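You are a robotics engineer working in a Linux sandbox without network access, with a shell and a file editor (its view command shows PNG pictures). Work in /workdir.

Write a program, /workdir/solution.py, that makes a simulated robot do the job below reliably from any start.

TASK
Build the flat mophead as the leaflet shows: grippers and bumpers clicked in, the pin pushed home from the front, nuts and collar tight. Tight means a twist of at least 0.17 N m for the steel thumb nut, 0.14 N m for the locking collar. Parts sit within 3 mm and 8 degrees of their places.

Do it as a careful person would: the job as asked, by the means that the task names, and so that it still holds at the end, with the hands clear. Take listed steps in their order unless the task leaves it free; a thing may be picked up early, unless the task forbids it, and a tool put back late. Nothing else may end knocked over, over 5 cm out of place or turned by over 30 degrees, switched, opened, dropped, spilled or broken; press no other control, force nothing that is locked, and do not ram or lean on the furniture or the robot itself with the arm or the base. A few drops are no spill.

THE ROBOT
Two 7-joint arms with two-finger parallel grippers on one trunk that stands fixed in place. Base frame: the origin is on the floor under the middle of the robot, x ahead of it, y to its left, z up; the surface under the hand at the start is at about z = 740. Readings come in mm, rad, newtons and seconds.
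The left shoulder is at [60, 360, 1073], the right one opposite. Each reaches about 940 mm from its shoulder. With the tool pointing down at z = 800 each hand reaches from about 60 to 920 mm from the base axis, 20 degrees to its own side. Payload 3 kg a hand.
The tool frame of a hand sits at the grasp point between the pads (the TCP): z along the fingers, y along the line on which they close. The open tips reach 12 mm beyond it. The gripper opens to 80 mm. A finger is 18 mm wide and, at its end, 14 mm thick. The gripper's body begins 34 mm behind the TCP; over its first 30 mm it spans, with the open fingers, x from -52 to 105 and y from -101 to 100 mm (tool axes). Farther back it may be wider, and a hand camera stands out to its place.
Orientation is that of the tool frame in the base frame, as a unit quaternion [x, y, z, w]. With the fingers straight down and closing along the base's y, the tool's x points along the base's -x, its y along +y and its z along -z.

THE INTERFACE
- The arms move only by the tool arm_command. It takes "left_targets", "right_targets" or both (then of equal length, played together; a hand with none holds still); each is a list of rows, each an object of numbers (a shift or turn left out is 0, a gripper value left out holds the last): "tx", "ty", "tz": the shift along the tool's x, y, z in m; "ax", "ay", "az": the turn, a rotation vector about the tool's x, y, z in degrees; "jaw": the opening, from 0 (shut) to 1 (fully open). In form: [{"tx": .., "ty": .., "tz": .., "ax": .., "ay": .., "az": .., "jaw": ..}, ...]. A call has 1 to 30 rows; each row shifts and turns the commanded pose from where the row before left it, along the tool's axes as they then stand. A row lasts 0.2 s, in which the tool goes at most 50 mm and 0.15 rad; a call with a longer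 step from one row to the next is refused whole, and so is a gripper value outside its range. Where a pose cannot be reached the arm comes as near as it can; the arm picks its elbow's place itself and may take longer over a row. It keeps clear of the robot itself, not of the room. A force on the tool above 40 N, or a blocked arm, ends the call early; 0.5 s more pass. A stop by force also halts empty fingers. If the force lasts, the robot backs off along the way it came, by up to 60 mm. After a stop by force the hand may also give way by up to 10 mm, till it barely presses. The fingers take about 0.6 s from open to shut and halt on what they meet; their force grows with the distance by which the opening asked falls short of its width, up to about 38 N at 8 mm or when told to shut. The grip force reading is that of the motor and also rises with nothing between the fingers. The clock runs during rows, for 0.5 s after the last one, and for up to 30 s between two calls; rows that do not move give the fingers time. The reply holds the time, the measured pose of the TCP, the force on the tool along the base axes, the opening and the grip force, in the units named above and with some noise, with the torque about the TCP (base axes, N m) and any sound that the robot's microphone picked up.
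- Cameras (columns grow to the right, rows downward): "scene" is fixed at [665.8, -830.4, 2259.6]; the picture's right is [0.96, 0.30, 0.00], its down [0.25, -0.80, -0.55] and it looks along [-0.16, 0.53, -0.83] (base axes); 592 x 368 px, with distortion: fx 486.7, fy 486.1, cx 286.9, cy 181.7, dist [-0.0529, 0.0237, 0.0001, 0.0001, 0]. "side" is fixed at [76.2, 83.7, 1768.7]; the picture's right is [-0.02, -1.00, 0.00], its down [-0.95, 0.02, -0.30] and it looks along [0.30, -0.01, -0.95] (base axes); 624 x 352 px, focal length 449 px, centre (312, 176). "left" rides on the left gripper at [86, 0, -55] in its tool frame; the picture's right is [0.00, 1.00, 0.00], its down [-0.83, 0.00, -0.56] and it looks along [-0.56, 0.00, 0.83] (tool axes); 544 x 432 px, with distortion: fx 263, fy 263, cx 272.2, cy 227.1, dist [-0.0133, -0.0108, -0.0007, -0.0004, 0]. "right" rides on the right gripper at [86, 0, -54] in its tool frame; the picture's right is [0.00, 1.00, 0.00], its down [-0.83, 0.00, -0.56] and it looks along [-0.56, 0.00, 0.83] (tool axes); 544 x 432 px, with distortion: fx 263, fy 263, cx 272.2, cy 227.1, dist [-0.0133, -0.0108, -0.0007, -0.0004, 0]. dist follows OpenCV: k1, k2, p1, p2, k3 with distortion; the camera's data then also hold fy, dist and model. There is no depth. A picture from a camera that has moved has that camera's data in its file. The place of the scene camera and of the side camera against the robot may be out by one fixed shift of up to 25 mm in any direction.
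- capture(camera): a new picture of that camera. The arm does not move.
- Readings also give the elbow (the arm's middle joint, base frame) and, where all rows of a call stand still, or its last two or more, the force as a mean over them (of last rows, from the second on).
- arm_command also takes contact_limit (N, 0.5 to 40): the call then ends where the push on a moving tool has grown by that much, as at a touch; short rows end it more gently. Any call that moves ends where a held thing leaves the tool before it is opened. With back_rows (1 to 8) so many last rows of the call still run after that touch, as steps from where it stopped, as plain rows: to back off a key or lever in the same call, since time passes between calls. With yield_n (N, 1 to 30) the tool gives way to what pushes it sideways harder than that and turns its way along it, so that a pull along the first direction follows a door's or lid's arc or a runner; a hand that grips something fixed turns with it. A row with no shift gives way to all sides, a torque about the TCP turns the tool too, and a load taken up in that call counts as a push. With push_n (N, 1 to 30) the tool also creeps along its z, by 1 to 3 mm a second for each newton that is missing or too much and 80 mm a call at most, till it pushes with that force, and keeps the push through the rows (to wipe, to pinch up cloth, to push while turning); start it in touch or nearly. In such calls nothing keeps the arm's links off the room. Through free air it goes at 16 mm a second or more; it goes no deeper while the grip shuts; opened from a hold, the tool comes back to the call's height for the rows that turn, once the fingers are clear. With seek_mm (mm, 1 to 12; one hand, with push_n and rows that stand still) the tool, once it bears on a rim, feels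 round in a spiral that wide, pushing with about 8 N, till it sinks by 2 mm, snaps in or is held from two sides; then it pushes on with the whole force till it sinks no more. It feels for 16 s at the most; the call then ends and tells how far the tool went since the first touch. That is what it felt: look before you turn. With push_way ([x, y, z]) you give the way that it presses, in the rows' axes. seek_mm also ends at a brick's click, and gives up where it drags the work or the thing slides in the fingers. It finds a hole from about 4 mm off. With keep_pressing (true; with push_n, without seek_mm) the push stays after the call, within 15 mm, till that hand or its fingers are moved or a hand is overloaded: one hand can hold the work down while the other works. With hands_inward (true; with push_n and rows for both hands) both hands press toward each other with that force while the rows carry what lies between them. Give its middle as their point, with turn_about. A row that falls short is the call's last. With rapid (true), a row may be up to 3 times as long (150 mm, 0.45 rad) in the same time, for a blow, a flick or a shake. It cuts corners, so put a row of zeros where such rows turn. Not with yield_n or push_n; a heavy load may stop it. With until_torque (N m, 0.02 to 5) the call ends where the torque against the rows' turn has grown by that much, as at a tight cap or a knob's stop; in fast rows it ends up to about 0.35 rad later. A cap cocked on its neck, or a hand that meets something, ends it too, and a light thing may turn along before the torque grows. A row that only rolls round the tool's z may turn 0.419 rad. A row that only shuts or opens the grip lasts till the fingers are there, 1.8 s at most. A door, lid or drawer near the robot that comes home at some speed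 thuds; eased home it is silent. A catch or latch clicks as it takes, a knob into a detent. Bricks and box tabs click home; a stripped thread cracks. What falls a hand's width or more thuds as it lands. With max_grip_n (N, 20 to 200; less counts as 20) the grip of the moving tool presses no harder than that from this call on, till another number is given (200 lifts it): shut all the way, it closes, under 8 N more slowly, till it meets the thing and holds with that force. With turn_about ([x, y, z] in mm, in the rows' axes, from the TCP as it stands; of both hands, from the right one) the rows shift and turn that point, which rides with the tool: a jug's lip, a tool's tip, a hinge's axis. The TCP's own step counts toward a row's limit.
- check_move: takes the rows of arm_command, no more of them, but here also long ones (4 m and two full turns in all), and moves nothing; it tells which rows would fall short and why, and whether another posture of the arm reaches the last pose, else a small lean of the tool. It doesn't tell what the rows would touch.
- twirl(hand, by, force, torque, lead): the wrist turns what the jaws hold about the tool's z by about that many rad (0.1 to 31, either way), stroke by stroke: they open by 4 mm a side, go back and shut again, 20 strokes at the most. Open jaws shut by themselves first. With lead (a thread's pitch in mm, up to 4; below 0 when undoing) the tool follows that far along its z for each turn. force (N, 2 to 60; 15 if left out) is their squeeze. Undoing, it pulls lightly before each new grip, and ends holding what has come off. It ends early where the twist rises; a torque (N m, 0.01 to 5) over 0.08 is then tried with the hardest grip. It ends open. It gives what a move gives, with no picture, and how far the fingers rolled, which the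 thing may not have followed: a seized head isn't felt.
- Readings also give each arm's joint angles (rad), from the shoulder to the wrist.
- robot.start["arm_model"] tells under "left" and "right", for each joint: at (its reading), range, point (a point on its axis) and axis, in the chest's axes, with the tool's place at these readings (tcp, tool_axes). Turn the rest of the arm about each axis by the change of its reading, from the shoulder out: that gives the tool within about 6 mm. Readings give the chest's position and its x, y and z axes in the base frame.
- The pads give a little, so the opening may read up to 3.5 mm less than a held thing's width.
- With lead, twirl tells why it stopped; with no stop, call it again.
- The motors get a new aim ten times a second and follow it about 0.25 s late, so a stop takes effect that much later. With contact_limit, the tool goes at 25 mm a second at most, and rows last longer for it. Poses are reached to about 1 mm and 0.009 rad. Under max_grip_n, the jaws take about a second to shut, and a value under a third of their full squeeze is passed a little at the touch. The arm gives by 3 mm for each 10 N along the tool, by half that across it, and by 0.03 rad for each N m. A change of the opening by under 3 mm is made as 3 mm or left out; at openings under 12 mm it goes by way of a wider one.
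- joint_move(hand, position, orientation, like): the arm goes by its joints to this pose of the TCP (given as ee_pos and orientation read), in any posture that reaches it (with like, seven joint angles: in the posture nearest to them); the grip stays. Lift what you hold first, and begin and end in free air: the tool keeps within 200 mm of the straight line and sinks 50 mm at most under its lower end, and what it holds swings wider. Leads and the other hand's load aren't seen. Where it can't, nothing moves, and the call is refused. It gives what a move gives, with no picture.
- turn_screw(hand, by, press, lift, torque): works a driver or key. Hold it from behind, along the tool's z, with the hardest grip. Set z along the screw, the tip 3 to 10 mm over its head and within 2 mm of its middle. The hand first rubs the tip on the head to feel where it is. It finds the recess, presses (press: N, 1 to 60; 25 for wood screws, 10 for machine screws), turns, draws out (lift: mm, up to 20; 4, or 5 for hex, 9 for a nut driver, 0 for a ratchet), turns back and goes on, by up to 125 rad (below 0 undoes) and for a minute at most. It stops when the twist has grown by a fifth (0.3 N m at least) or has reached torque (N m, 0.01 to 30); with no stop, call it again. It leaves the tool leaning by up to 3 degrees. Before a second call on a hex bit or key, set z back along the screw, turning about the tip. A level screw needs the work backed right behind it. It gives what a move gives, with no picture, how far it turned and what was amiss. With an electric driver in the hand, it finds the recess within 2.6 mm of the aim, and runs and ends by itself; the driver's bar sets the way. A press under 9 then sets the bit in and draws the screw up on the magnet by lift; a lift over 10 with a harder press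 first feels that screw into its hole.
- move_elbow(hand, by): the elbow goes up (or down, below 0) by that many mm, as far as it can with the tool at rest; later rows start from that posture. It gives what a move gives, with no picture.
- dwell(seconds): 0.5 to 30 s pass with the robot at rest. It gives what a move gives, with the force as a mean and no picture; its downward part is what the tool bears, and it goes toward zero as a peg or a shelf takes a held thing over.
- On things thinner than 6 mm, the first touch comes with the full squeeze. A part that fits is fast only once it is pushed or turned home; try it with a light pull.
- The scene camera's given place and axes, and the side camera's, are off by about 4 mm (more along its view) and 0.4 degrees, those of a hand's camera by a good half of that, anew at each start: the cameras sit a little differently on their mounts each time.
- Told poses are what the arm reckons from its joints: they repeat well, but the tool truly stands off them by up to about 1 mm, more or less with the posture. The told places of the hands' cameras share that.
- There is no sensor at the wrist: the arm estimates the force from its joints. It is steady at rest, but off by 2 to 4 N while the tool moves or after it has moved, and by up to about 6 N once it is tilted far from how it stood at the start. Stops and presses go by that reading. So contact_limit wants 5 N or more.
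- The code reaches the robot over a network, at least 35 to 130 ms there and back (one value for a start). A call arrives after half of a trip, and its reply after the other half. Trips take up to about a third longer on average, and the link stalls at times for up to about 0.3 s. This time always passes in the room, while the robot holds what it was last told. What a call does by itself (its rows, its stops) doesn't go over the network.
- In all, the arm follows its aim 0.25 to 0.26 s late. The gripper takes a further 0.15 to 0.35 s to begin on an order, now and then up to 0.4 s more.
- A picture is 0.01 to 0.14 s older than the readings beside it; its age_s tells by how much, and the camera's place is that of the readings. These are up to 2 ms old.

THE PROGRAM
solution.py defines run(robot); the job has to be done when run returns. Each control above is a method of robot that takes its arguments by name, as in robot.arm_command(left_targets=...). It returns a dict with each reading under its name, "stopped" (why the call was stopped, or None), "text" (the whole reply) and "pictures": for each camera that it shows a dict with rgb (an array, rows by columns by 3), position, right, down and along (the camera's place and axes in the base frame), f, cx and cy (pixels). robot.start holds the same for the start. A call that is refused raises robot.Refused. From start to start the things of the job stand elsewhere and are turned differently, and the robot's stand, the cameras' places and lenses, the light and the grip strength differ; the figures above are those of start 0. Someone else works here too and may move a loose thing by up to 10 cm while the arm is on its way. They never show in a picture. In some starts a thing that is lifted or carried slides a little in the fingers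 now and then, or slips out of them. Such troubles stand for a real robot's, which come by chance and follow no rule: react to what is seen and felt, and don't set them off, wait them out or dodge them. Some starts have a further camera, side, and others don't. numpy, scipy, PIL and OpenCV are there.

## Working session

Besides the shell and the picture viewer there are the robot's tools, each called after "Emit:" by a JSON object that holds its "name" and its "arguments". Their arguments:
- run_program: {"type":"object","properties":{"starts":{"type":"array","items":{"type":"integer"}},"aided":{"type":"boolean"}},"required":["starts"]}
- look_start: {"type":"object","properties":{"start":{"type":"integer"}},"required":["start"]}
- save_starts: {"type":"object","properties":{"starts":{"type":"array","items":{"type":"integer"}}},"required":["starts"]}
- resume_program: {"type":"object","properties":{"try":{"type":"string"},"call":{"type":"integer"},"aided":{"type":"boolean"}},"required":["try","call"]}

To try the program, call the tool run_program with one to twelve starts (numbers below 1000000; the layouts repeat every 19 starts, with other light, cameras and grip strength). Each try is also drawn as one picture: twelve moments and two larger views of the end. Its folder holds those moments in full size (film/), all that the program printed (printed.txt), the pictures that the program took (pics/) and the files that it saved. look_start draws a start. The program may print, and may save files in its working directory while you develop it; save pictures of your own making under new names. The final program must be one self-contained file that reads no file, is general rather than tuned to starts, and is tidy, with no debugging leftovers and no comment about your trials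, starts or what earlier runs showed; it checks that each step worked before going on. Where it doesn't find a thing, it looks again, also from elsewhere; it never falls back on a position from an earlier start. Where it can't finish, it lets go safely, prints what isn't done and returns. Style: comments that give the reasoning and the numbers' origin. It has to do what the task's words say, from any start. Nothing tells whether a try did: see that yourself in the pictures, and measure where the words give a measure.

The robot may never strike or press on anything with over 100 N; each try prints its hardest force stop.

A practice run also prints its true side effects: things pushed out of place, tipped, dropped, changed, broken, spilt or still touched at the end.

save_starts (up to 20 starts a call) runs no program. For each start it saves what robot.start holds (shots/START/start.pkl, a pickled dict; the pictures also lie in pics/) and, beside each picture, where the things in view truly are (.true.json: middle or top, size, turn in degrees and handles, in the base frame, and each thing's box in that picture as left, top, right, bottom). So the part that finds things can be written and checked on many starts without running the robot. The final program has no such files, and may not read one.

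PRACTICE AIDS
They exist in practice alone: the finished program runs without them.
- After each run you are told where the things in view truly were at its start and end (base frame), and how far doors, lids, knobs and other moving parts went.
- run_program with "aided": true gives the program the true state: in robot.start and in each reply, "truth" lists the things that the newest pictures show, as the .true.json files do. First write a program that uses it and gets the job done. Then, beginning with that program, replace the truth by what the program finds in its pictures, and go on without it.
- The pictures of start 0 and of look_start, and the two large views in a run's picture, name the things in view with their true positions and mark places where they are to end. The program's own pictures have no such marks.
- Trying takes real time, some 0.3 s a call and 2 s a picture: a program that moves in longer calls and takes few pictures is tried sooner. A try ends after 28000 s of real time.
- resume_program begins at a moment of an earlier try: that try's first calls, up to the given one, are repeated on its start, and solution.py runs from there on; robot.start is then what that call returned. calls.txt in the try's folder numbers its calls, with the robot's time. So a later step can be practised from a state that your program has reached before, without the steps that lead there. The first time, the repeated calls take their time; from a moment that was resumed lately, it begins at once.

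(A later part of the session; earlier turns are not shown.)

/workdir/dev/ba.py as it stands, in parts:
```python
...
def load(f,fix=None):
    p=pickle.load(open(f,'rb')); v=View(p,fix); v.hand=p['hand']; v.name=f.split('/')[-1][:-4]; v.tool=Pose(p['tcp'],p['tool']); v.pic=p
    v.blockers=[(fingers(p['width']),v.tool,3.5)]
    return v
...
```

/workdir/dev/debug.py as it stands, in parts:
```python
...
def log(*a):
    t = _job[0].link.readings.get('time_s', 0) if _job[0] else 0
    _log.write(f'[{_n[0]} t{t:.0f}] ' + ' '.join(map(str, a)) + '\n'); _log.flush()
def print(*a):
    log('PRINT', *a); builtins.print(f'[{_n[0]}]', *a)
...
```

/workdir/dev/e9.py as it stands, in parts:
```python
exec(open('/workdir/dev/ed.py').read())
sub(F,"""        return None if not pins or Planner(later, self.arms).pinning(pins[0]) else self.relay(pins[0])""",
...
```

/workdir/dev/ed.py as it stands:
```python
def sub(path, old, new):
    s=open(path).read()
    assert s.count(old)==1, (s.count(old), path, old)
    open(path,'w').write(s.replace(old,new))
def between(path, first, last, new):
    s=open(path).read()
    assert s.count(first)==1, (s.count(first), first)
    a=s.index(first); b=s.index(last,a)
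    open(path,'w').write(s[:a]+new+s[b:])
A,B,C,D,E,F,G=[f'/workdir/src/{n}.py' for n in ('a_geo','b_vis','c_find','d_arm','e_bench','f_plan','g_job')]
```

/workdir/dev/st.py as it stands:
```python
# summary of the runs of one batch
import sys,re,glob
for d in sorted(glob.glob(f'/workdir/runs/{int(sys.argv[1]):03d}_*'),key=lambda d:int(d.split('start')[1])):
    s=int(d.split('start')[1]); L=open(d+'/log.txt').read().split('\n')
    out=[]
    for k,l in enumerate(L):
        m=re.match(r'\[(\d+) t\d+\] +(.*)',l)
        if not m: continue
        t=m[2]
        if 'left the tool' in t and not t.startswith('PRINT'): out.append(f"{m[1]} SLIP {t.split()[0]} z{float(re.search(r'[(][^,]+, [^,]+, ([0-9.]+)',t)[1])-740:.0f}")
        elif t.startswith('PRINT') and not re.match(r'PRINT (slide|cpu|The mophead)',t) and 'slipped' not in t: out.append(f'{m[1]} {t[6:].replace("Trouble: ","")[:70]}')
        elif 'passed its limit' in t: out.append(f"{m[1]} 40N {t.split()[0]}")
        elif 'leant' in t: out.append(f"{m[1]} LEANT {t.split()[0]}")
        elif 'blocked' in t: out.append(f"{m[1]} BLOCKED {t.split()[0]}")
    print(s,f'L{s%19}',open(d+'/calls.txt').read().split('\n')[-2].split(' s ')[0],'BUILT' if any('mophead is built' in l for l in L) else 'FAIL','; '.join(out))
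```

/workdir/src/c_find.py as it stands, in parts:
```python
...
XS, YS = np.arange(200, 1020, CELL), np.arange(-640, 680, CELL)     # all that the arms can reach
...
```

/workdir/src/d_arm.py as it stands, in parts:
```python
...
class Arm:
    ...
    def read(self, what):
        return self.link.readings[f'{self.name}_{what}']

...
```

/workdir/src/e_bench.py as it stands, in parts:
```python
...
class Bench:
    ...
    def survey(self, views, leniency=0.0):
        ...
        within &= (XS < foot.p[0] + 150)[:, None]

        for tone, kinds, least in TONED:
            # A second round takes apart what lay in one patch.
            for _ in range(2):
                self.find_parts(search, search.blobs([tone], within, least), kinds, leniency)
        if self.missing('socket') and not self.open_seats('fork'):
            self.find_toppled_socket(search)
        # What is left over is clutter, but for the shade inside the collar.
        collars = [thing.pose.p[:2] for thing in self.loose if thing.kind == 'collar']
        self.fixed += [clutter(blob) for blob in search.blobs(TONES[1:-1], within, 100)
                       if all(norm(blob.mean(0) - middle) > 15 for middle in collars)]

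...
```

```bash
cd /workdir && cat src/c_find.py; python3 - <<'EOF'
import pickle,glob,re
for f in sorted(glob.glob('runs/04[02]_*/bench*.pkl')):
    d=pickle.load(open(f,'rb'))
    if len(d['clutter'])>2: print(f[5:],d['top'],[(p[:2].round().tolist(),h[:2].round().tolist()) for p,R,h in d['clutter']][2:])
EOF
```

```text
# ---------------------------------------------------------------------------------------------
# Finding: blobs of a part's tone tell where to try its shape, and its edges tell if it is there.
# ---------------------------------------------------------------------------------------------

CELL = 2.5
XS, YS = np.arange(200, 1020, CELL), np.arange(-640, 680, CELL)     # all that the arms can reach


class Search:
    """The tones of some views, in which what is already accounted for is marked as hidden."""

    def __init__(self, views):
        self.views, self.known = views, []
        self.rays = [view.rays(mesh(*(np.arange(0, n, 2) for n in view.size))) for view in views]
        self.tones = [view.map('tones').astype(np.int8) for view in views]
        for k, view in enumerate(views):
            # Beyond 62 degrees from plumb, the least height throws a thing far out of place.
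            flat = -self.rays[k][:, 2] < 0.47 * np.linalg.norm(self.rays[k], axis=1)
            self.tones[k][self._spread(k, flat) | self.silhouette(k, *view.hand[0][:2], 3)] = HIDDEN
            self.tones[k][[0, -1]] = self.tones[k][:, [0, -1]] = HIDDEN

    def _spread(self, k, marks):
        width, height = self.views[k].size
        return marks.reshape((width + 1) // 2, -1).T.repeat(2, 0).repeat(2, 1)[:height, :width]

    def silhouette(self, k, shape, pose, grow):
        camera, rays = self.views[k].camera.p, self.rays[k]
        eye = pose.inv(camera)
        points = np.vstack([solid.outline(eye, 20)[0] for solid in shape])
        middle, radius = pose(points.mean(0)) - camera, np.linalg.norm(points - points.mean(0), axis=1).max() + grow + 10
        near = np.linalg.norm(np.cross(rays, middle), axis=1) < radius * np.linalg.norm(rays, axis=1)
        near[near] = np.isfinite(first_hit(shape, eye, rays[near] @ pose.R, grow)[0])
        return self._spread(k, near)

    def explain(self, shape, pose, grow=3.0, only=TONES):
        self.known.append((shape, pose))
        for k, tones in enumerate(self.tones):
            tones[self.silhouette(k, shape, pose, grow) & np.isin(tones, [TONES.index(t) for t in only])] = HIDDEN

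    def at(self, k, pixels):
        column, row = np.moveaxis(np.clip(pixels + 0.5, 0, self.views[k].size - 1).astype(int), -1, 0)
        return self.tones[k][row, column]

    def plan(self, tones, height):
        """For each cell of a level grid: the share of the views that show one of the tones there."""
        points = mesh(XS, YS, [TABLE + height])
        seen = np.array([self.at(k, view.project(points)) for k, view in enumerate(self.views)])
        hits = np.isin(seen, [TONES.index(t) for t in tones]).sum(0)
        return (hits / np.maximum((seen != HIDDEN).sum(0), 1)).reshape(len(XS), -1).astype(np.float32)

    def table_edges(self):
        """The x of the table's front edge, the y of its right and left edge, and how much darker
        it is beyond these two. The edges are the strongest long steps of brightness."""
        points, light = mesh(XS, YS, [TABLE]), []
        for k, view in enumerate(self.views):
            pixels = view.project(points).reshape(len(XS), -1, 2)
            light.append(np.ma.array(view.sample('log', pixels)[..., 2], mask=self.at(k, pixels) == HIDDEN))
        light = np.ma.stack(light)
        middle = light[:, (XS > 480) & (XS < 780)]
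        ahead = np.ma.median(abs(light[:, 4:] - light[:, :-4]), 0)[:, np.abs(YS) < 350].filled(0)
        aside = np.ma.median(abs(middle[..., 4:] - middle[..., :-4]), 0).filled(0)
        front = XS[2:-2][(np.percentile(ahead, 25, axis=1) * (XS[2:-2] < 600)).argmax()]
        edges = {s: YS[2:-2][(np.percentile(aside, 25, axis=0) * (s * YS[2:-2] > 250)).argmax()] for s in SIDES}

        def brightness(y):
            return np.ma.median(middle[..., np.abs(YS - y) < 15])

        return front, edges, {s: brightness(y - s * 30) - brightness(y + s * 45) for s, y in edges.items()}

    def blobs(self, tones, within, least):
        """The cells of each patch of the tones that has least mm2 or more, the largest first."""
        mask = cv2.morphologyEx(((self.plan(tones, 10) > 0.45) & within).astype(np.uint8), cv2.MORPH_OPEN, np.ones((2, 2)))
        count, names = cv2.connectedComponents(mask)
        blobs = [np.argwhere(names == n) * CELL + (XS[0], YS[0]) for n in range(1, count)]
        return sorted((blob for blob in blobs if len(blob) * CELL ** 2 >= least), key=len, reverse=True)

    def slide(self, points, tones, reach, step):
        """The level shift that lays most of the points on their tones, and the share that it does."""
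        shifts = mesh(*[np.arange(-reach, reach + 0.1, step)] * 2, [0])
        middle, hits, seen = points.mean(0), 0, 0
        for k, view in enumerate(self.views):
            pixels = view.project(points)
            if (self.at(k, pixels) != HIDDEN).any():
                under = self.at(k, pixels + (view.project(middle + shifts) - view.project(middle))[:, None])
                # A hidden point speaks neither for a place nor against it.
                hits, seen = hits + ((under == tones) + 0.3 * (under == HIDDEN)).sum(1), seen + len(points)
        score = hits / max(seen, 1) - 1e-4 * np.linalg.norm(shifts, axis=1)
        return shifts[score.argmax()], score.max()

    def likeness(self, shape, pose):
        """How the shape's silhouette and the patch of its tones overlap, from 0 to 1."""
        own = [TONES.index(solid.tone) for solid in shape if solid.tone in TONES]
        both = either = 0
        for k, tones in enumerate(self.tones):
            inside = self.silhouette(k, shape, pose, 0) & (tones != HIDDEN)
            if inside.any():
                toned = np.isin(tones, own) & self.silhouette(k, shape, pose, 6)
                both, either = both + (inside & toned).sum(), either + (inside | toned).sum()
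        return both / max(either, 100)

    def near(self, spot, count=4):
        """The views that show a spot from the least distance."""
        views = [view for view in self.views if view.shows(np.array([spot]))[0]]
        return sorted(views, key=lambda view: norm(view.camera.p - spot))[:count]

    def identify(self, kind, blob, rests):
        """The best fit of a part in one of its resting poses on a blob, with its likeness."""
        shape, spot = SHAPES[kind], (*blob.mean(0), TABLE)
        reach = np.clip(np.ptp(blob, axis=0).max() / 2, 9, 36) // 3 * 3
        trials = []
        for rest, yaws in rests:
            points, tones = skin(shape, rest, 5)
            points, tones = points[tones != 'hole'], np.array([TONES.index(t) for t in tones[tones != 'hole']])
            thin = max(1, len(points) // 120)
            for yaw in yaws:
                place = level(*spot, yaw)
                shift, score = self.slide(place(points[::thin]), tones[::thin], reach, 3)
                trials.append((score, place.moved(shift), rest, points, tones))
        # Tones alone can't tell a shaft from the grey plate under it, so the edges rank the trials.
        views, best = self.near(np.add(spot, (0, 0, 10))) or self.views, max(trial[0] for trial in trials)
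        trials = [trial for trial in trials if trial[0] > (0.5 if kind == 'pin' else 0.8) * best]
        trials.sort(key=lambda trial: -trial[0] / 2 - fit_shape(views[:2], shape, trial[1] @ trial[2], (3, 3, 1, 0, 0, 3), (), (3,)).share)
        fits = []
        for _, place, rest, points, tones in trials[:TRIALS[kind]]:
            pose = place.moved(self.slide(place(points), tones, 4.5, 1.5)[0]) @ rest
            fits.append(fit_shape(views, shape, pose, slack_at_rest(kind, pose, 3, 10), self.known, (5, 3, 2, 2)))
        if not fits:
            return Fit(level(*spot)), 0.0
        best = max(fits, key=lambda fit: fit.share + 0.25 * bore_shows(views, kind, fit.pose))
        if kind == 'socket' and not upright(best.pose):
            best = fit_widely(views, shape, best.pose, slack_at_rest(kind, best.pose, 4, 8), self.known)
        return best, self.likeness(shape, best.pose)

    def bar(self, taken, length, behind, yaws, closed):
        """The place of a long patch in the plan: length by behind, bare in front and at the ends,
        and bare at the back if it is closed. Its origin is in the middle of its front edge."""
        offsets = np.arange(-100, 101) * CELL
        trials = []
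        for yaw in yaws:
            u, v, _ = level(0, 0, 0, yaw).inv(mesh(offsets, offsets, [0])).T.reshape(3, len(offsets), -1)
            along, deep = np.abs(u) < length / 2, (v > 0) & (v < behind)
            ends = (np.abs(u) < length / 2 + 20) & ~along & deep
            sides = along & ~deep & (v > -12) & (v < behind + 12 * closed)
            kernel = (along & deep) / (along & deep).sum() - 0.7 * sides / sides.sum() - 0.3 * ends / ends.sum()
            _, score, _, (j, i) = cv2.minMaxLoc(cv2.filter2D(taken, -1, kernel, borderType=cv2.BORDER_CONSTANT))
            trials.append((score, level(XS[i], YS[j], TABLE, yaw)))
        return max(trials, key=lambda trial: trial[0])


def rests_of(kind):
    """The ways in which a part lies, each with the turns about the vertical that tell it apart."""
    def every(step, period=360):
        return np.arange(0, period, step)

    if kind == 'pin':
        # On the table its tip dips by 6 degrees; on the pin rest, or half on it, it lies higher.
        return [(Pose((8, 0, z), rot('y', dip)), every(15)) for z, dip in ((7.2, 6), (11, 0), (8, -6), (11, 14))]
    rests = [(Pose(), {'gripper': [0], 'nut': [0], 'collar': [0], 'clamp': every(10)}.get(kind, every(10, 180)))]
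    if kind == 'socket':
        rests += [(Pose((-48, 0, z), rot('y', lean) @ rot('z', roll)), every(15))
                  for z, lean in ((15.7, 90), (8, 75)) for roll in every(45, 180)]
    return rests


TRIALS = {'gripper': 1, 'nut': 1, 'collar': 1, 'bumper': 2, 'fork': 3, 'clamp': 6, 'socket': 16, 'pin': 6}


def upright(pose):
    return pose.R[2, 2] > np.cos(np.radians(20))


def slack_at_rest(kind, pose, shift, turn):
    """How far a fit may move a part that lies on the table, in the part's own freedoms."""
    if kind == 'pin':
        return shift, shift, 1.5, 0, 4, turn
    if not upright(pose):
        return shift, shift, shift, turn, turn, 2 * turn
    return shift, shift, 1, 0, 0, turn * (kind not in ROUND)


def bore_shows(views, kind, pose):
    """Nuts and clamps are told from other grey things by a dark bore: 1 if it shows, 0 if not."""
    if kind not in ('nut', 'clamp'):
        return 1.0
    bore = SHAPES[kind][-1]
    angles = spaced(0, 2 * np.pi, 0.6)
    ring = np.c_[np.cos(angles), np.sin(angles), 0 * angles]
    darker = []
    for view in views:
        inner, outer = (view.sample('log', view.project(pose((*bore.at, bore.span[1]) + radius * ring))[None])[0, :, 2]
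                        for radius in (1.0, bore.radius + 3.5))
        darker.append(np.median(outer) - inner.mean())
    return float(np.clip(np.median(darker) / 0.4, 0, 1))
040_start126/bench0019.pkl (np.float64(307.5), np.float64(-497.5), np.float64(515.0)) [([418.0, 6.0], [7.0, 15.0])]
040_start126/bench0041.pkl (np.float64(307.5), np.float64(-497.5), np.float64(515.0)) [([418.0, 6.0], [7.0, 15.0])]
040_start126/bench0083.pkl (np.float64(307.5), np.float64(-497.5), np.float64(515.0)) [([418.0, 6.0], [7.0, 15.0])]
040_start126/bench0107.pkl (np.float64(307.5), np.float64(-497.5), np.float64(515.0)) [([418.0, 6.0], [7.0, 15.0])]
040_start126/bench0130.pkl (np.float64(307.5), np.float64(-497.5), np.float64(515.0)) [([418.0, 6.0], [7.0, 15.0])]
040_start126/bench0153.pkl (np.float64(307.5), np.float64(-497.5), np.float64(515.0)) [([418.0, 6.0], [7.0, 15.0])]
040_start126/bench0176.pkl (np.float64(307.5), np.float64(-497.5), np.float64(515.0)) [([418.0, 6.0], [7.0, 15.0])]
040_start126/bench0200.pkl (np.float64(307.5), np.float64(-497.5), np.float64(515.0)) [([418.0, 6.0], [7.0, 15.0])]
040_start126/bench0221.pkl (np.float64(307.5), np.float64(-497.5), np.float64(515.0)) [([418.0, 6.0], [7.0, 15.0])]
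040_start126/bench0246.pkl (np.float64(307.5), np.float64(-497.5), np.float64(515.0)) [([418.0, 6.0], [7.0, 15.0])]
040_start126/bench0304.pkl (np.float64(307.5), np.float64(-497.5), np.float64(515.0)) [([418.0, 6.0], [7.0, 15.0])]
040_start126/bench0367.pkl (np.float64(307.5), np.float64(-497.5), np.float64(515.0)) [([418.0, 6.0], [7.0, 15.0])]
040_start126/bench0391.pkl (np.float64(307.5), np.float64(-497.5), np.float64(515.0)) [([418.0, 6.0], [7.0, 15.0])]
040_start126/bench0442.pkl (np.float64(307.5), np.float64(-497.5), np.float64(515.0)) [([418.0, 6.0], [7.0, 15.0])]
040_start129/bench0020.pkl (np.float64(452.5), np.float64(-442.5), np.float64(562.5)) [([507.0, 123.0], [7.0, 26.0]), ([520.0, 144.0], [5.0, 26.0])]
040_start129/bench0046.pkl (np.float64(452.5), np.float64(-442.5), np.float64(562.5)) [([507.0, 123.0], [7.0, 26.0]), ([520.0, 144.0], [5.0, 26.0])]
040_start129/bench0068.pkl (np.float64(452.5), np.float64(-442.5), np.float64(562.5)) [([507.0, 123.0], [7.0, 26.0]), ([520.0, 144.0], [5.0, 26.0])]
040_start129/bench0091.pkl (np.float64(452.5), np.float64(-442.5), np.float64(562.5)) [([507.0, 123.0], [7.0, 26.0]), ([520.0, 144.0], [5.0, 26.0])]
040_start129/bench0114.pkl (np.float64(452.5), np.float64(-442.5), np.float64(562.5)) [([507.0, 123.0], [7.0, 26.0]), ([520.0, 144.0], [5.0, 26.0])]
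040_start129/bench0137.pkl (np.float64(452.5), np.float64(-442.5), np.float64(562.5)) [([507.0, 123.0], [7.0, 26.0]), ([520.0, 144.0], [5.0, 26.0])]
040_start129/bench0163.pkl (np.float64(452.5), np.float64(-442.5), np.float64(562.5)) [([507.0, 123.0], [7.0, 26.0]), ([520.0, 144.0], [5.0, 26.0])]
040_start129/bench0185.pkl (np.float64(452.5), np.float64(-442.5), np.float64(562.5)) [([507.0, 123.0], [7.0, 26.0]), ([520.0, 144.0], [5.0, 26.0])]
040_start129/bench0206.pkl (np.float64(452.5), np.float64(-442.5), np.float64(562.5)) [([507.0, 123.0], [7.0, 26.0]), ([520.0, 144.0], [5.0, 26.0])]
040_start129/bench0232.pkl (np.float64(452.5), np.float64(-442.5), np.float64(562.5)) [([507.0, 123.0], [7.0, 26.0]), ([520.0, 144.0], [5.0, 26.0])]
040_start129/bench0292.pkl (np.float64(452.5), np.float64(-442.5), np.float64(562.5)) [([507.0, 123.0], [7.0, 26.0]), ([520.0, 144.0], [5.0, 26.0])]
040_start129/bench0358.pkl (np.float64(452.5), np.float64(-442.5), np.float64(562.5)) [([507.0, 123.0], [7.0, 26.0]), ([520.0, 144.0], [5.0, 26.0])]
040_start129/bench0380.pkl (np.float64(452.5), np.float64(-442.5), np.float64(562.5)) [([507.0, 123.0], [7.0, 26.0]), ([520.0, 144.0], [5.0, 26.0])]
040_start129/bench0436.pkl (np.float64(452.5), np.float64(-442.5), np.float64(562.5)) [([507.0, 123.0], [7.0, 26.0]), ([520.0, 144.0], [5.0, 26.0])]
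040_start131/bench0019.pkl (np.float64(452.5), np.float64(-495.0), np.float64(510.0)) [([514.0, 5.0], [5.0, 27.0])]
040_start131/bench0041.pkl (np.float64(452.5), np.float64(-495.0), np.float64(510.0)) [([514.0, 5.0], [5.0, 27.0])]
040_start131/bench0066.pkl (np.float64(452.5), np.float64(-495.0), np.float64(510.0)) [([514.0, 5.0], [5.0, 27.0])]
< truncated lines 227-335 >
042_start142/bench0138.pkl (np.float64(355.0), np.float64(-492.5), np.float64(510.0)) [([884.0, -481.0], [1.0, 9.0])]
042_start142/bench0164.pkl (np.float64(355.0), np.float64(-492.5), np.float64(510.0)) [([884.0, -481.0], [1.0, 9.0])]
042_start142/bench0186.pkl (np.float64(355.0), np.float64(-492.5), np.float64(510.0)) [([884.0, -481.0], [1.0, 9.0])]
042_start142/bench0206.pkl (np.float64(355.0), np.float64(-492.5), np.float64(510.0)) [([884.0, -481.0], [1.0, 9.0])]
042_start142/bench0225.pkl (np.float64(355.0), np.float64(-492.5), np.float64(510.0)) [([884.0, -481.0], [1.0, 9.0])]
042_start142/bench0245.pkl (np.float64(355.0), np.float64(-492.5), np.float64(510.0)) [([884.0, -481.0], [1.0, 9.0])]
042_start142/bench0308.pkl (np.float64(355.0), np.float64(-492.5), np.float64(510.0)) [([884.0, -481.0], [1.0, 9.0])]
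042_start142/bench0369.pkl (np.float64(355.0), np.float64(-492.5), np.float64(510.0)) [([884.0, -481.0], [1.0, 9.0])]
042_start142/bench0390.pkl (np.float64(355.0), np.float64(-492.5), np.float64(510.0)) [([884.0, -481.0], [1.0, 9.0])]
042_start142/bench0443.pkl (np.float64(355.0), np.float64(-492.5), np.float64(510.0)) [([884.0, -481.0], [1.0, 9.0])]
042_start144/bench0322.pkl (np.float64(305.0), np.float64(-492.5), np.float64(512.5)) [([591.0, -481.0], [1.0, 24.0]), ([634.0, -481.0], [14.0, 1.0]), ([851.0, -481.0], [1.0, 9.0])]
042_start144/bench0386.pkl (np.float64(305.0), np.float64(-492.5), np.float64(512.5)) [([591.0, -481.0], [1.0, 24.0]), ([634.0, -481.0], [14.0, 1.0]), ([851.0, -481.0], [1.0, 9.0])]
042_start144/bench0406.pkl (np.float64(305.0), np.float64(-492.5), np.float64(512.5)) [([591.0, -481.0], [1.0, 24.0]), ([634.0, -481.0], [14.0, 1.0]), ([851.0, -481.0], [1.0, 9.0])]
042_start144/bench0459.pkl (np.float64(305.0), np.float64(-492.5), np.float64(512.5)) [([591.0, -481.0], [1.0, 24.0]), ([634.0, -481.0], [14.0, 1.0]), ([851.0, -481.0], [1.0, 9.0])]
042_start145/bench0018.pkl (np.float64(305.0), np.float64(-495.0), np.float64(515.0)) [([418.0, 1.0], [17.0, 11.0])]
042_start145/bench0043.pkl (np.float64(305.0), np.float64(-495.0), np.float64(515.0)) [([418.0, 1.0], [17.0, 11.0])]
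042_start145/bench0066.pkl (np.float64(305.0), np.float64(-495.0), np.float64(515.0)) [([418.0, 1.0], [17.0, 11.0])]
042_start145/bench0091.pkl (np.float64(305.0), np.float64(-495.0), np.float64(515.0)) [([418.0, 1.0], [17.0, 11.0])]
042_start145/bench0115.pkl (np.float64(305.0), np.float64(-495.0), np.float64(515.0)) [([418.0, 1.0], [17.0, 11.0])]
042_start145/bench0141.pkl (np.float64(305.0), np.float64(-495.0), np.float64(515.0)) [([418.0, 1.0], [17.0, 11.0])]
042_start145/bench0166.pkl (np.float64(305.0), np.float64(-495.0), np.float64(515.0)) [([418.0, 1.0], [17.0, 11.0])]
042_start145/bench0188.pkl (np.float64(305.0), np.float64(-495.0), np.float64(515.0)) [([418.0, 1.0], [17.0, 11.0])]
042_start145/bench0211.pkl (np.float64(305.0), np.float64(-495.0), np.float64(515.0)) [([418.0, 1.0], [17.0, 11.0])]
042_start145/bench0237.pkl (np.float64(305.0), np.float64(-495.0), np.float64(515.0)) [([418.0, 1.0], [17.0, 11.0])]
042_start145/bench0296.pkl (np.float64(305.0), np.float64(-495.0), np.float64(515.0)) [([418.0, 1.0], [17.0, 11.0])]
042_start145/bench0356.pkl (np.float64(305.0), np.float64(-495.0), np.float64(515.0)) [([418.0, 1.0], [17.0, 11.0])]
042_start145/bench0376.pkl (np.float64(305.0), np.float64(-495.0), np.float64(515.0)) [([418.0, 1.0], [17.0, 11.0])]
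042_start145/bench0434.pkl (np.float64(305.0), np.float64(-495.0), np.float64(515.0)) [([418.0, 1.0], [17.0, 11.0])]
042_start146/bench0186.pkl (np.float64(402.5), np.float64(-495.0), np.float64(510.0)) [([661.0, -484.0], [1.0, 19.0]), ([594.0, -484.0], [1.0, 11.0])]
042_start146/bench0211.pkl (np.float64(402.5), np.float64(-495.0), np.float64(510.0)) [([661.0, -484.0], [1.0, 19.0]), ([594.0, -484.0], [1.0, 11.0])]
042_start146/bench0234.pkl (np.float64(402.5), np.float64(-495.0), np.float64(510.0)) [([661.0, -484.0], [1.0, 19.0]), ([594.0, -484.0], [1.0, 11.0])]
042_start146/bench0257.pkl (np.float64(402.5), np.float64(-495.0), np.float64(510.0)) [([661.0, -484.0], [1.0, 19.0]), ([594.0, -484.0], [1.0, 11.0])]
042_start146/bench0279.pkl (np.float64(402.5), np.float64(-495.0), np.float64(510.0)) [([661.0, -484.0], [1.0, 19.0]), ([594.0, -484.0], [1.0, 11.0])]
042_start146/bench0339.pkl (np.float64(402.5), np.float64(-495.0), np.float64(510.0)) [([661.0, -484.0], [1.0, 19.0]), ([594.0, -484.0], [1.0, 11.0])]
042_start146/bench0403.pkl (np.float64(402.5), np.float64(-495.0), np.float64(510.0)) [([661.0, -484.0], [1.0, 19.0]), ([594.0, -484.0], [1.0, 11.0])]
042_start146/bench0474.pkl (np.float64(402.5), np.float64(-495.0), np.float64(510.0)) [([654.0, -484.0], [1.0, 24.0]), ([602.0, -484.0], [1.0, 22.0])]
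042_start146/bench0547.pkl (np.float64(402.5), np.float64(-495.0), np.float64(510.0)) [([811.0, -484.0], [1.0, 26.0]), ([595.0, -484.0], [1.0, 12.0]), ([866.0, -484.0], [1.0, 11.0]), ([642.0, -484.0], [1.0, 10.0]), ([668.0, -484.0], [1.0, 10.0])]
042_start146/bench0571.pkl (np.float64(402.5), np.float64(-495.0), np.float64(510.0)) [([811.0, -484.0], [1.0, 26.0]), ([595.0, -484.0], [1.0, 12.0]), ([866.0, -484.0], [1.0, 11.0]), ([642.0, -484.0], [1.0, 10.0]), ([668.0, -484.0], [1.0, 10.0])]
042_start146/bench0626.pkl (np.float64(402.5), np.float64(-495.0), np.float64(510.0)) [([811.0, -484.0], [1.0, 26.0]), ([595.0, -484.0], [1.0, 12.0]), ([866.0, -484.0], [1.0, 11.0]), ([642.0, -484.0], [1.0, 10.0]), ([668.0, -484.0], [1.0, 10.0])]
042_start148/bench0019.pkl (np.float64(452.5), np.float64(-445.0), np.float64(562.5)) [([509.0, 123.0], [7.0, 26.0]), ([519.0, 144.0], [4.0, 27.0]), ([902.0, -124.0], [4.0, 20.0])]
042_start148/bench0042.pkl (np.float64(452.5), np.float64(-445.0), np.float64(562.5)) [([509.0, 123.0], [7.0, 26.0]), ([519.0, 144.0], [4.0, 27.0]), ([902.0, -124.0], [4.0, 20.0])]
042_start148/bench0065.pkl (np.float64(452.5), np.float64(-445.0), np.float64(562.5)) [([509.0, 123.0], [7.0, 26.0]), ([519.0, 144.0], [4.0, 27.0]), ([902.0, -124.0], [4.0, 20.0])]
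042_start148/bench0088.pkl (np.float64(452.5), np.float64(-445.0), np.float64(562.5)) [([509.0, 123.0], [7.0, 26.0]), ([519.0, 144.0], [4.0, 27.0]), ([902.0, -124.0], [4.0, 20.0])]
042_start148/bench0113.pkl (np.float64(452.5), np.float64(-445.0), np.float64(562.5)) [([509.0, 123.0], [7.0, 26.0]), ([519.0, 144.0], [4.0, 27.0]), ([902.0, -124.0], [4.0, 20.0])]
042_start148/bench0137.pkl (np.float64(452.5), np.float64(-445.0), np.float64(562.5)) [([509.0, 123.0], [7.0, 26.0]), ([519.0, 144.0], [4.0, 27.0]), ([902.0, -124.0], [4.0, 20.0])]
042_start148/bench0164.pkl (np.float64(452.5), np.float64(-445.0), np.float64(562.5)) [([509.0, 123.0], [7.0, 26.0]), ([519.0, 144.0], [4.0, 27.0]), ([902.0, -124.0], [4.0, 20.0])]
042_start148/bench0186.pkl (np.float64(452.5), np.float64(-445.0), np.float64(562.5)) [([509.0, 123.0], [7.0, 26.0]), ([519.0, 144.0], [4.0, 27.0]), ([902.0, -124.0], [4.0, 20.0])]
042_start148/bench0206.pkl (np.float64(452.5), np.float64(-445.0), np.float64(562.5)) [([509.0, 123.0], [7.0, 26.0]), ([519.0, 144.0], [4.0, 27.0]), ([902.0, -124.0], [4.0, 20.0])]
042_start148/bench0230.pkl (np.float64(452.5), np.float64(-445.0), np.float64(562.5)) [([509.0, 123.0], [7.0, 26.0]), ([519.0, 144.0], [4.0, 27.0]), ([902.0, -124.0], [4.0, 20.0])]
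042_start148/bench0292.pkl (np.float64(452.5), np.float64(-445.0), np.float64(562.5)) [([509.0, 123.0], [7.0, 26.0]), ([519.0, 144.0], [4.0, 27.0]), ([902.0, -124.0], [4.0, 20.0])]
042_start148/bench0355.pkl (np.float64(452.5), np.float64(-445.0), np.float64(562.5)) [([509.0, 123.0], [7.0, 26.0]), ([519.0, 144.0], [4.0, 27.0]), ([902.0, -124.0], [4.0, 20.0])]
042_start148/bench0380.pkl (np.float64(452.5), np.float64(-445.0), np.float64(562.5)) [([509.0, 123.0], [7.0, 26.0]), ([519.0, 144.0], [4.0, 27.0]), ([902.0, -124.0], [4.0, 20.0])]
042_start148/bench0431.pkl (np.float64(452.5), np.float64(-445.0), np.float64(562.5)) [([509.0, 123.0], [7.0, 26.0]), ([519.0, 144.0], [4.0, 27.0]), ([902.0, -124.0], [4.0, 20.0])]
042_start149/bench0018.pkl (np.float64(402.5), np.float64(-445.0), np.float64(560.0)) [([858.0, 328.0], [80.0, 5.0]), ([856.0, 525.0], [27.0, 4.0])]
042_start149/bench0053.pkl (np.float64(402.5), np.float64(-445.0), np.float64(560.0)) [([858.0, 328.0], [80.0, 5.0]), ([856.0, 525.0], [27.0, 4.0])]
042_start149/bench0075.pkl (np.float64(402.5), np.float64(-445.0), np.float64(560.0)) [([858.0, 328.0], [80.0, 5.0]), ([856.0, 525.0], [27.0, 4.0])]
042_start149/bench0112.pkl (np.float64(402.5), np.float64(-445.0), np.float64(560.0)) [([858.0, 328.0], [80.0, 5.0]), ([856.0, 525.0], [27.0, 4.0])]
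042_start149/bench0138.pkl (np.float64(402.5), np.float64(-445.0), np.float64(560.0)) [([858.0, 328.0], [80.0, 5.0]), ([856.0, 525.0], [27.0, 4.0])]
042_start149/bench0162.pkl (np.float64(402.5), np.float64(-445.0), np.float64(560.0)) [([858.0, 328.0], [80.0, 5.0]), ([856.0, 525.0], [27.0, 4.0])]
042_start149/bench0190.pkl (np.float64(402.5), np.float64(-445.0), np.float64(560.0)) [([858.0, 328.0], [80.0, 5.0]), ([856.0, 525.0], [27.0, 4.0])]
042_start149/bench0211.pkl (np.float64(402.5), np.float64(-445.0), np.float64(560.0)) [([858.0, 328.0], [80.0, 5.0]), ([856.0, 525.0], [27.0, 4.0])]
042_start149/bench0235.pkl (np.float64(402.5), np.float64(-445.0), np.float64(560.0)) [([858.0, 328.0], [80.0, 5.0]), ([856.0, 525.0], [27.0, 4.0])]
042_start149/bench0255.pkl (np.float64(402.5), np.float64(-445.0), np.float64(560.0)) [([858.0, 328.0], [80.0, 5.0]), ([856.0, 525.0], [27.0, 4.0])]
042_start149/bench0318.pkl (np.float64(402.5), np.float64(-445.0), np.float64(560.0)) [([858.0, 328.0], [80.0, 5.0]), ([856.0, 525.0], [27.0, 4.0])]
042_start149/bench0378.pkl (np.float64(402.5), np.float64(-445.0), np.float64(560.0)) [([858.0, 328.0], [80.0, 5.0]), ([856.0, 525.0], [27.0, 4.0])]
042_start149/bench0401.pkl (np.float64(402.5), np.float64(-445.0), np.float64(560.0)) [([858.0, 328.0], [80.0, 5.0]), ([856.0, 525.0], [27.0, 4.0])]
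042_start149/bench0454.pkl (np.float64(402.5), np.float64(-445.0), np.float64(560.0)) [([858.0, 328.0], [80.0, 5.0]), ([856.0, 525.0], [27.0, 4.0])]
042_start150/bench0020.pkl (np.float64(452.5), np.float64(-492.5), np.float64(527.5)) [([511.0, -19.0], [6.0, 26.0]), ([604.0, 516.0], [4.0, 31.0]), ([513.0, 8.0], [4.0, 25.0]), ([878.0, -481.0], [1.0, 22.0]), ([920.0, 516.0], [4.0, 10.0]), ([746.0, 518.0], [2.0, 11.0]), ([721.0, 518.0], [2.0, 9.0])]
042_start150/bench0049.pkl (np.float64(452.5), np.float64(-492.5), np.float64(527.5)) [([886.0, 516.0], [4.0, 66.0]), ([835.0, -480.0], [2.0, 68.0]), ([599.0, -480.0], [56.0, 2.0]), ([511.0, -19.0], [6.0, 26.0]), ([510.0, 7.0], [5.0, 25.0]), ([792.0, 516.0], [22.0, 4.0]), ([471.0, 518.0], [2.0, 9.0])]
042_start150/bench0073.pkl (np.float64(452.5), np.float64(-492.5), np.float64(527.5)) [([886.0, 516.0], [4.0, 66.0]), ([835.0, -480.0], [2.0, 68.0]), ([599.0, -480.0], [56.0, 2.0]), ([511.0, -19.0], [6.0, 26.0]), ([510.0, 7.0], [5.0, 25.0]), ([792.0, 516.0], [22.0, 4.0]), ([471.0, 518.0], [2.0, 9.0])]
042_start150/bench0098.pkl (np.float64(452.5), np.float64(-492.5), np.float64(527.5)) [([886.0, 516.0], [4.0, 66.0]), ([835.0, -480.0], [2.0, 68.0]), ([599.0, -480.0], [56.0, 2.0]), ([511.0, -19.0], [6.0, 26.0]), ([510.0, 7.0], [5.0, 25.0]), ([792.0, 516.0], [22.0, 4.0]), ([471.0, 518.0], [2.0, 9.0])]
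042_start150/bench0137.pkl (np.float64(452.5), np.float64(-492.5), np.float64(527.5)) [([886.0, 516.0], [4.0, 66.0]), ([835.0, -480.0], [2.0, 68.0]), ([599.0, -480.0], [56.0, 2.0]), ([511.0, -19.0], [6.0, 26.0]), ([510.0, 7.0], [5.0, 25.0]), ([792.0, 516.0], [22.0, 4.0]), ([471.0, 518.0], [2.0, 9.0])]
042_start150/bench0163.pkl (np.float64(452.5), np.float64(-492.5), np.float64(527.5)) [([886.0, 516.0], [4.0, 66.0]), ([835.0, -480.0], [2.0, 68.0]), ([599.0, -480.0], [56.0, 2.0]), ([511.0, -19.0], [6.0, 26.0]), ([510.0, 7.0], [5.0, 25.0]), ([792.0, 516.0], [22.0, 4.0]), ([471.0, 518.0], [2.0, 9.0])]
042_start150/bench0190.pkl (np.float64(452.5), np.float64(-492.5), np.float64(527.5)) [([886.0, 516.0], [4.0, 66.0]), ([835.0, -480.0], [2.0, 68.0]), ([599.0, -480.0], [56.0, 2.0]), ([511.0, -19.0], [6.0, 26.0]), ([510.0, 7.0], [5.0, 25.0]), ([792.0, 516.0], [22.0, 4.0]), ([471.0, 518.0], [2.0, 9.0])]
042_start150/bench0218.pkl (np.float64(452.5), np.float64(-492.5), np.float64(527.5)) [([886.0, 516.0], [4.0, 66.0]), ([835.0, -480.0], [2.0, 68.0]), ([599.0, -480.0], [56.0, 2.0]), ([511.0, -19.0], [6.0, 26.0]), ([510.0, 7.0], [5.0, 25.0]), ([792.0, 516.0], [22.0, 4.0]), ([471.0, 518.0], [2.0, 9.0])]
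042_start150/bench0239.pkl (np.float64(452.5), np.float64(-492.5), np.float64(527.5)) [([886.0, 516.0], [4.0, 66.0]), ([835.0, -480.0], [2.0, 68.0]), ([599.0, -480.0], [56.0, 2.0]), ([511.0, -19.0], [6.0, 26.0]), ([510.0, 7.0], [5.0, 25.0]), ([792.0, 516.0], [22.0, 4.0]), ([471.0, 518.0], [2.0, 9.0])]
042_start150/bench0263.pkl (np.float64(452.5), np.float64(-492.5), np.float64(527.5)) [([886.0, 516.0], [4.0, 66.0]), ([835.0, -480.0], [2.0, 68.0]), ([599.0, -480.0], [56.0, 2.0]), ([511.0, -19.0], [6.0, 26.0]), ([510.0, 7.0], [5.0, 25.0]), ([792.0, 516.0], [22.0, 4.0]), ([471.0, 518.0], [2.0, 9.0])]
042_start150/bench0279.pkl (np.float64(452.5), np.float64(-492.5), np.float64(527.5)) [([886.0, 516.0], [4.0, 66.0]), ([835.0, -480.0], [2.0, 68.0]), ([599.0, -480.0], [56.0, 2.0]), ([511.0, -19.0], [6.0, 26.0]), ([510.0, 7.0], [5.0, 25.0]), ([792.0, 516.0], [22.0, 4.0]), ([471.0, 518.0], [2.0, 9.0])]
042_start150/bench0301.pkl (np.float64(452.5), np.float64(-492.5), np.float64(527.5)) [([886.0, 516.0], [4.0, 66.0]), ([835.0, -480.0], [2.0, 68.0]), ([599.0, -480.0], [56.0, 2.0]), ([511.0, -19.0], [6.0, 26.0]), ([510.0, 7.0], [5.0, 25.0]), ([792.0, 516.0], [22.0, 4.0]), ([471.0, 518.0], [2.0, 9.0])]
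042_start150/bench0363.pkl (np.float64(452.5), np.float64(-492.5), np.float64(527.5)) [([886.0, 516.0], [4.0, 66.0]), ([835.0, -480.0], [2.0, 68.0]), ([599.0, -480.0], [56.0, 2.0]), ([511.0, -19.0], [6.0, 26.0]), ([510.0, 7.0], [5.0, 25.0]), ([792.0, 516.0], [22.0, 4.0]), ([471.0, 518.0], [2.0, 9.0])]
042_start150/bench0426.pkl (np.float64(452.5), np.float64(-492.5), np.float64(527.5)) [([886.0, 516.0], [4.0, 66.0]), ([835.0, -480.0], [2.0, 68.0]), ([599.0, -480.0], [56.0, 2.0]), ([511.0, -19.0], [6.0, 26.0]), ([510.0, 7.0], [5.0, 25.0]), ([792.0, 516.0], [22.0, 4.0]), ([471.0, 518.0], [2.0, 9.0])]
042_start150/bench0449.pkl (np.float64(452.5), np.float64(-492.5), np.float64(527.5)) [([886.0, 516.0], [4.0, 66.0]), ([835.0, -480.0], [2.0, 68.0]), ([599.0, -480.0], [56.0, 2.0]), ([511.0, -19.0], [6.0, 26.0]), ([510.0, 7.0], [5.0, 25.0]), ([792.0, 516.0], [22.0, 4.0]), ([471.0, 518.0], [2.0, 9.0])]
042_start150/bench0499.pkl (np.float64(452.5), np.float64(-492.5), np.float64(527.5)) [([886.0, 516.0], [4.0, 66.0]), ([835.0, -480.0], [2.0, 68.0]), ([599.0, -480.0], [56.0, 2.0]), ([511.0, -19.0], [6.0, 26.0]), ([510.0, 7.0], [5.0, 25.0]), ([792.0, 516.0], [22.0, 4.0]), ([471.0, 518.0], [2.0, 9.0])]
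```

```bash
cd /workdir && cat > dev/e10.py <<'EOF'
exec(open('/workdir/dev/ed.py').read())
sub(E,"""        # What is left over is clutter, but for the shade inside the collar.
""","""        # What is left over is clutter, but for the shade inside the collar and the floor that shows at the edges.
        within &= (XS > front + 25)[:, None] & (YS > right + 25) & (YS < left - 25)
""")
EOF
python3 dev/e10.py; python3 - <<'EOF'
import re,glob
n=0
for d in sorted(glob.glob('/workdir/runs/0[34]*_start*')):
    try: L=open(d+'/log.txt').read().split('\n')
    except: continue
    n+=1
    frame=None;kind=None;ev=[]
    for k,l in enumerate(L):
        m=re.search(r'SURVEY frame \(([-\d.]+), ([-\d.]+)',l)
        if m: frame=(float(m[1]),float(m[2]))
        m=re.search(r'PLAN (\w+)',l)
        if m: kind=m[1]
        if 'PRINT' in l and re.search('slipped|shifted far|slides down',l):
            j=k-1
            while j>0 and not re.search(r'\] +\S+ [LR] (J|\d+) ',L[j]): j-=1
            p=re.search(r'\(([-\d.]+), ([-\d.]+), ([-\d.]+);',L[j]); who=L[j].split()[2]
            dx,dy=float(p[1])-frame[0],float(p[2])-frame[1]
            ev.append(f"{kind}:{re.search('slipped|shifted|slides',l)[0][:5]}:{who.split('<')[0]}:z{float(p[3])-740:.0f}"+(':OVER' if abs(dx)<60 and abs(dy)<200 else ''))
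    if ev: print(d[14:],'BUILT' if any('is built' in l for l in L) else 'FAIL',*ev)
print(n)
EOF
```

```text
033_start40 BUILT nut:shift:travel:z111:OVER
035_start56 BUILT nut:slipp:take:z41
035_start58 BUILT socket:slipp:try_routes:z172:OVER
035_start65 BUILT socket:slipp:try_routes:z171:OVER
036_start72 BUILT pin:slipp:try_routes:z70
038_start117 BUILT pin:slipp:try_routes:z119
039_start118 BUILT pin:shift:try_routes:z49
040_start132 BUILT bumper:slipp:try_routes:z65 pin:slipp:lay:z65
042_start140 BUILT clamp:shift:try_routes:z112:OVER
042_start141 BUILT clamp:shift:try_routes:z111:OVER
042_start144 BUILT nut:slipp:grip:z42
042_start146 BUILT bumper:shift:try_routes:z76:OVER socket:slipp:try_routes:z137:OVER socket:slipp:set_down:z47
79
```

```bash
cd /workdir && python3 - <<'EOF'
import re,glob
n=0
for d in sorted(glob.glob('/workdir/runs/0[34]*_start*')):
    try: L=open(d+'/log.txt').read().split('\n')
    except: continue
    n+=1
    frame=None;kind=None;ev=[]
    for k,l in enumerate(L):
        m=re.search(r'SURVEY frame \(([-\d.]+), ([-\d.]+)',l)
        if m: frame=(float(m[1]),float(m[2]))
        m=re.search(r'PLAN (\w+)',l)
        if m: kind=m[1]
        if 'left the tool' in l and 'PRINT' not in l:
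            p=re.search(r'\(([-\d.]+), ([-\d.]+), ([-\d.]+);',l); who=l.split()[2]
            dx,dy=float(p[1])-frame[0],float(p[2])-frame[1]
            ev.append(f"{kind}:{who.split('<')[0][:4]}:z{float(p[3])-740:.0f}"+(':OVER' if abs(dx)<60 and abs(dy)<200 else ''))
    if ev: print(d[14:],'BUILT' if any('is built' in l for l in L) else 'FAIL',*ev)
print(n)
EOF
python3 dev/st.py 33 | grep FAIL | cut -c1-600; grep -n "left the tool" runs/033_start42/log.txt runs/042_start146/log.txt | cut -c1-420
```

```text
032_start52 BUILT gripper:take:z68
033_start40 BUILT gripper:trav:z74 gripper:take:z68
033_start41 FAIL pin:trav:z164
033_start42 FAIL nut:trav:z130
033_start53 BUILT pin:trav:z74
033_start54 FAIL pin:lay:z44
035_start56 BUILT nut:take:z41
036_start72 BUILT pin:try_:z70
038_start117 BUILT pin:try_:z119
040_start132 BUILT bumper:try_:z65 pin:lay:z65
042_start144 BUILT nut:grip:z42
042_start146 BUILT socket:try_:z137:OVER socket:set_:z47
79
41 L3 490 970.4 FAIL 61 40N lower<mount; 87 40N lower<mount; 96 the cloth gripper is not where it was.; 442 SLIP travel<insert_pin z164; 442 the right hand was held up: stopped (right hand): the held thing left ; 489 joint_move was refused: it found no way there; nothing moved.; 490 there is no free place for the pin.; 491 The hands are not clear: there is no free place for the pin.; 491 Not done: pin 1 of 1, collar 1 of 1, the last check of the pin.
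42 L4 345 598.7 FAIL 305 SLIP travel<mount z130; 305 the right hand was held up: stopped (right hand): the held thing left ; 329 the part was not found, or no hand can get at it.; 345 the part was not found, or no hand can get at it.; 345 Not done: thumb nut 2 of 2, socket 1 of 1, pin 1 of 1, collar 1 of 1, 
54 L16 467 930.3 FAIL 415 SLIP lay<insert_pin z44; 415 the free spot is taken.; 466 joint_move was refused: it found no way there; nothing moved.; 467 there is no free place for the pin.; 468 The hands are not clear: there is no free place for the pin.; 468 Not done: pin 1 of 1, collar 1 of 1, the last check of the pin.
runs/033_start42/log.txt:371:[305 t546]   travel<mount R J  (442.8, -264.3, 869.7; yaw 59.6, lean 0.3) F[ 1.6 -0.9  0.3] Mz-0.03 w0.0 g23.9 heard: thud | stopped (right hand): the held thing left the tool; the commanded pose is now the measured one
runs/033_start42/log.txt:372:[305 t546] PRINT Trouble: the right hand was held up: stopped (right hand): the held thing left the tool; the commanded pose is now the measured one.
runs/042_start146/log.txt:686:[417 t883]   try_routes<travel<mount R J  (577.4, -158.3, 876.7; yaw 53.9, lean 0.3) F[0.  2.6 0.2] Mz0.03 w0.0 g10.2 stopped (right hand): the held thing left the tool; the commanded pose is now the measured one
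runs/042_start146/log.txt:846:[451 t931]   set_down<grip<take R 18 {'contact_limit': 6} (443.2, -361.0, 786.8; yaw -80.0, lean 40.0) F[ 1.8 -0.4  8.5] Mz0.34 w0.0 g27.1 stopped in row 1 (right hand): the held thing left the tool; the commanded pose is now the measured one
```

```bash
cd /workdir && ls runs/033_start42 | grep -v '^v0' | tr '\n' ' '; python3 - <<'EOF'
import pickle,glob
fs=sorted(glob.glob('/workdir/runs/033_start42/truth*.pkl'))
for f in fs[-20:]:
    T=pickle.load(open(f,'rb'))
    print(f[-8:-4],[(t.get('middle'),t.get('size'),t.get('tilt',None)) for t in T if 'nut' in t['name']])
EOF
```

```text
bench0020.pkl bench0044.pkl bench0068.pkl bench0093.pkl bench0117.pkl bench0140.pkl bench0168.pkl bench0190.pkl bench0211.pkl bench0234.pkl bench0293.pkl bench0329.pkl bench0345.pkl calls.txt film film.png fits.pkl log.txt pics printed.txt solution.py truth0005.pkl truth0007.pkl truth0009.pkl truth0011.pkl truth0013.pkl truth0015.pkl truth0017.pkl truth0019.pkl truth0024.pkl truth0026.pkl truth0030.pkl truth0034.pkl truth0036.pkl truth0044.pkl truth0047.pkl truth0049.pkl truth0053.pkl truth0056.pkl truth0058.pkl truth0068.pkl truth0072.pkl truth0074.pkl truth0078.pkl truth0083.pkl truth0085.pkl truth0093.pkl truth0096.pkl truth0098.pkl truth0102.pkl truth0107.pkl truth0109.pkl truth0117.pkl truth0121.pkl truth0123.pkl truth0127.pkl truth0130.pkl truth0132.pkl truth0140.pkl truth0145.pkl truth0147.pkl truth0151.pkl truth0156.pkl truth0158.pkl truth0168.pkl truth0173.pkl truth0175.pkl truth0179.pkl truth0183.pkl truth0185.pkl truth0190.pkl truth0194.pkl truth0196.pkl truth0200.pkl truth0204.pkl truth0206.pkl truth0211.pkl truth0217.pkl truth0219.pkl truth0223.pkl truth0227.pkl truth0229.pkl truth0234.pkl truth0237.pkl truth0239.pkl truth0243.pkl truth0248.pkl truth0250.pkl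 truth0257.pkl truth0259.pkl truth0293.pkl truth0296.pkl truth0298.pkl truth0302.pkl truth0312.pkl truth0314.pkl truth0316.pkl truth0318.pkl truth0322.pkl truth0324.pkl truth0326.pkl truth0328.pkl truth0330.pkl truth0332.pkl truth0334.pkl truth0336.pkl truth0338.pkl truth0340.pkl truth0342.pkl truth0344.pkl 0293 [(None, [25.0, 25.0, 14.0], 0), (None, [25.0, 25.0, 14.0], 0)]
0296 [(None, [25.0, 25.0, 14.0], 0), (None, [25.0, 25.0, 14.0], 0)]
0298 [(None, [25.0, 25.0, 14.0], 0), (None, [25.0, 25.0, 14.0], 0)]
0302 [(None, [25.0, 25.0, 14.0], 0), (None, [25.0, 25.0, 14.0], 0)]
0312 [(None, [25.0, 25.0, 14.0], 0), (None, [25.0, 25.0, 14.0], 90)]
0314 [(None, [25.0, 25.0, 14.0], 0), (None, [25.0, 25.0, 14.0], 90)]
0316 [(None, [25.0, 25.0, 14.0], 0), (None, [25.0, 25.0, 14.0], 90)]
0318 [(None, [25.0, 25.0, 14.0], 0), (None, [25.0, 25.0, 14.0], 90)]
0322 [(None, [25.0, 25.0, 14.0], 0), (None, [25.0, 25.0, 14.0], 90)]
0324 [(None, [25.0, 25.0, 14.0], 0), (None, [25.0, 25.0, 14.0], 90)]
0326 [(None, [25.0, 25.0, 14.0], 0), (None, [25.0, 25.0, 14.0], 90)]
0328 [(None, [25.0, 25.0, 14.0], 0), (None, [25.0, 25.0, 14.0], 90)]
0330 [(None, [25.0, 25.0, 14.0], 0), (None, [25.0, 25.0, 14.0], 90)]
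0332 [(None, [25.0, 25.0, 14.0], 0), (None, [25.0, 25.0, 14.0], 90)]
0334 [(None, [25.0, 25.0, 14.0], 0), (None, [25.0, 25.0, 14.0], 90)]
0336 [(None, [25.0, 25.0, 14.0], 0), (None, [25.0, 25.0, 14.0], 90)]
0338 [(None, [25.0, 25.0, 14.0], 0), (None, [25.0, 25.0, 14.0], 90)]
0340 [(None, [25.0, 25.0, 14.0], 0), (None, [25.0, 25.0, 14.0], 90)]
0342 [(None, [25.0, 25.0, 14.0], 0), (None, [25.0, 25.0, 14.0], 90)]
0344 [(None, [25.0, 25.0, 14.0], 0), (None, [25.0, 25.0, 14.0], 90)]
```

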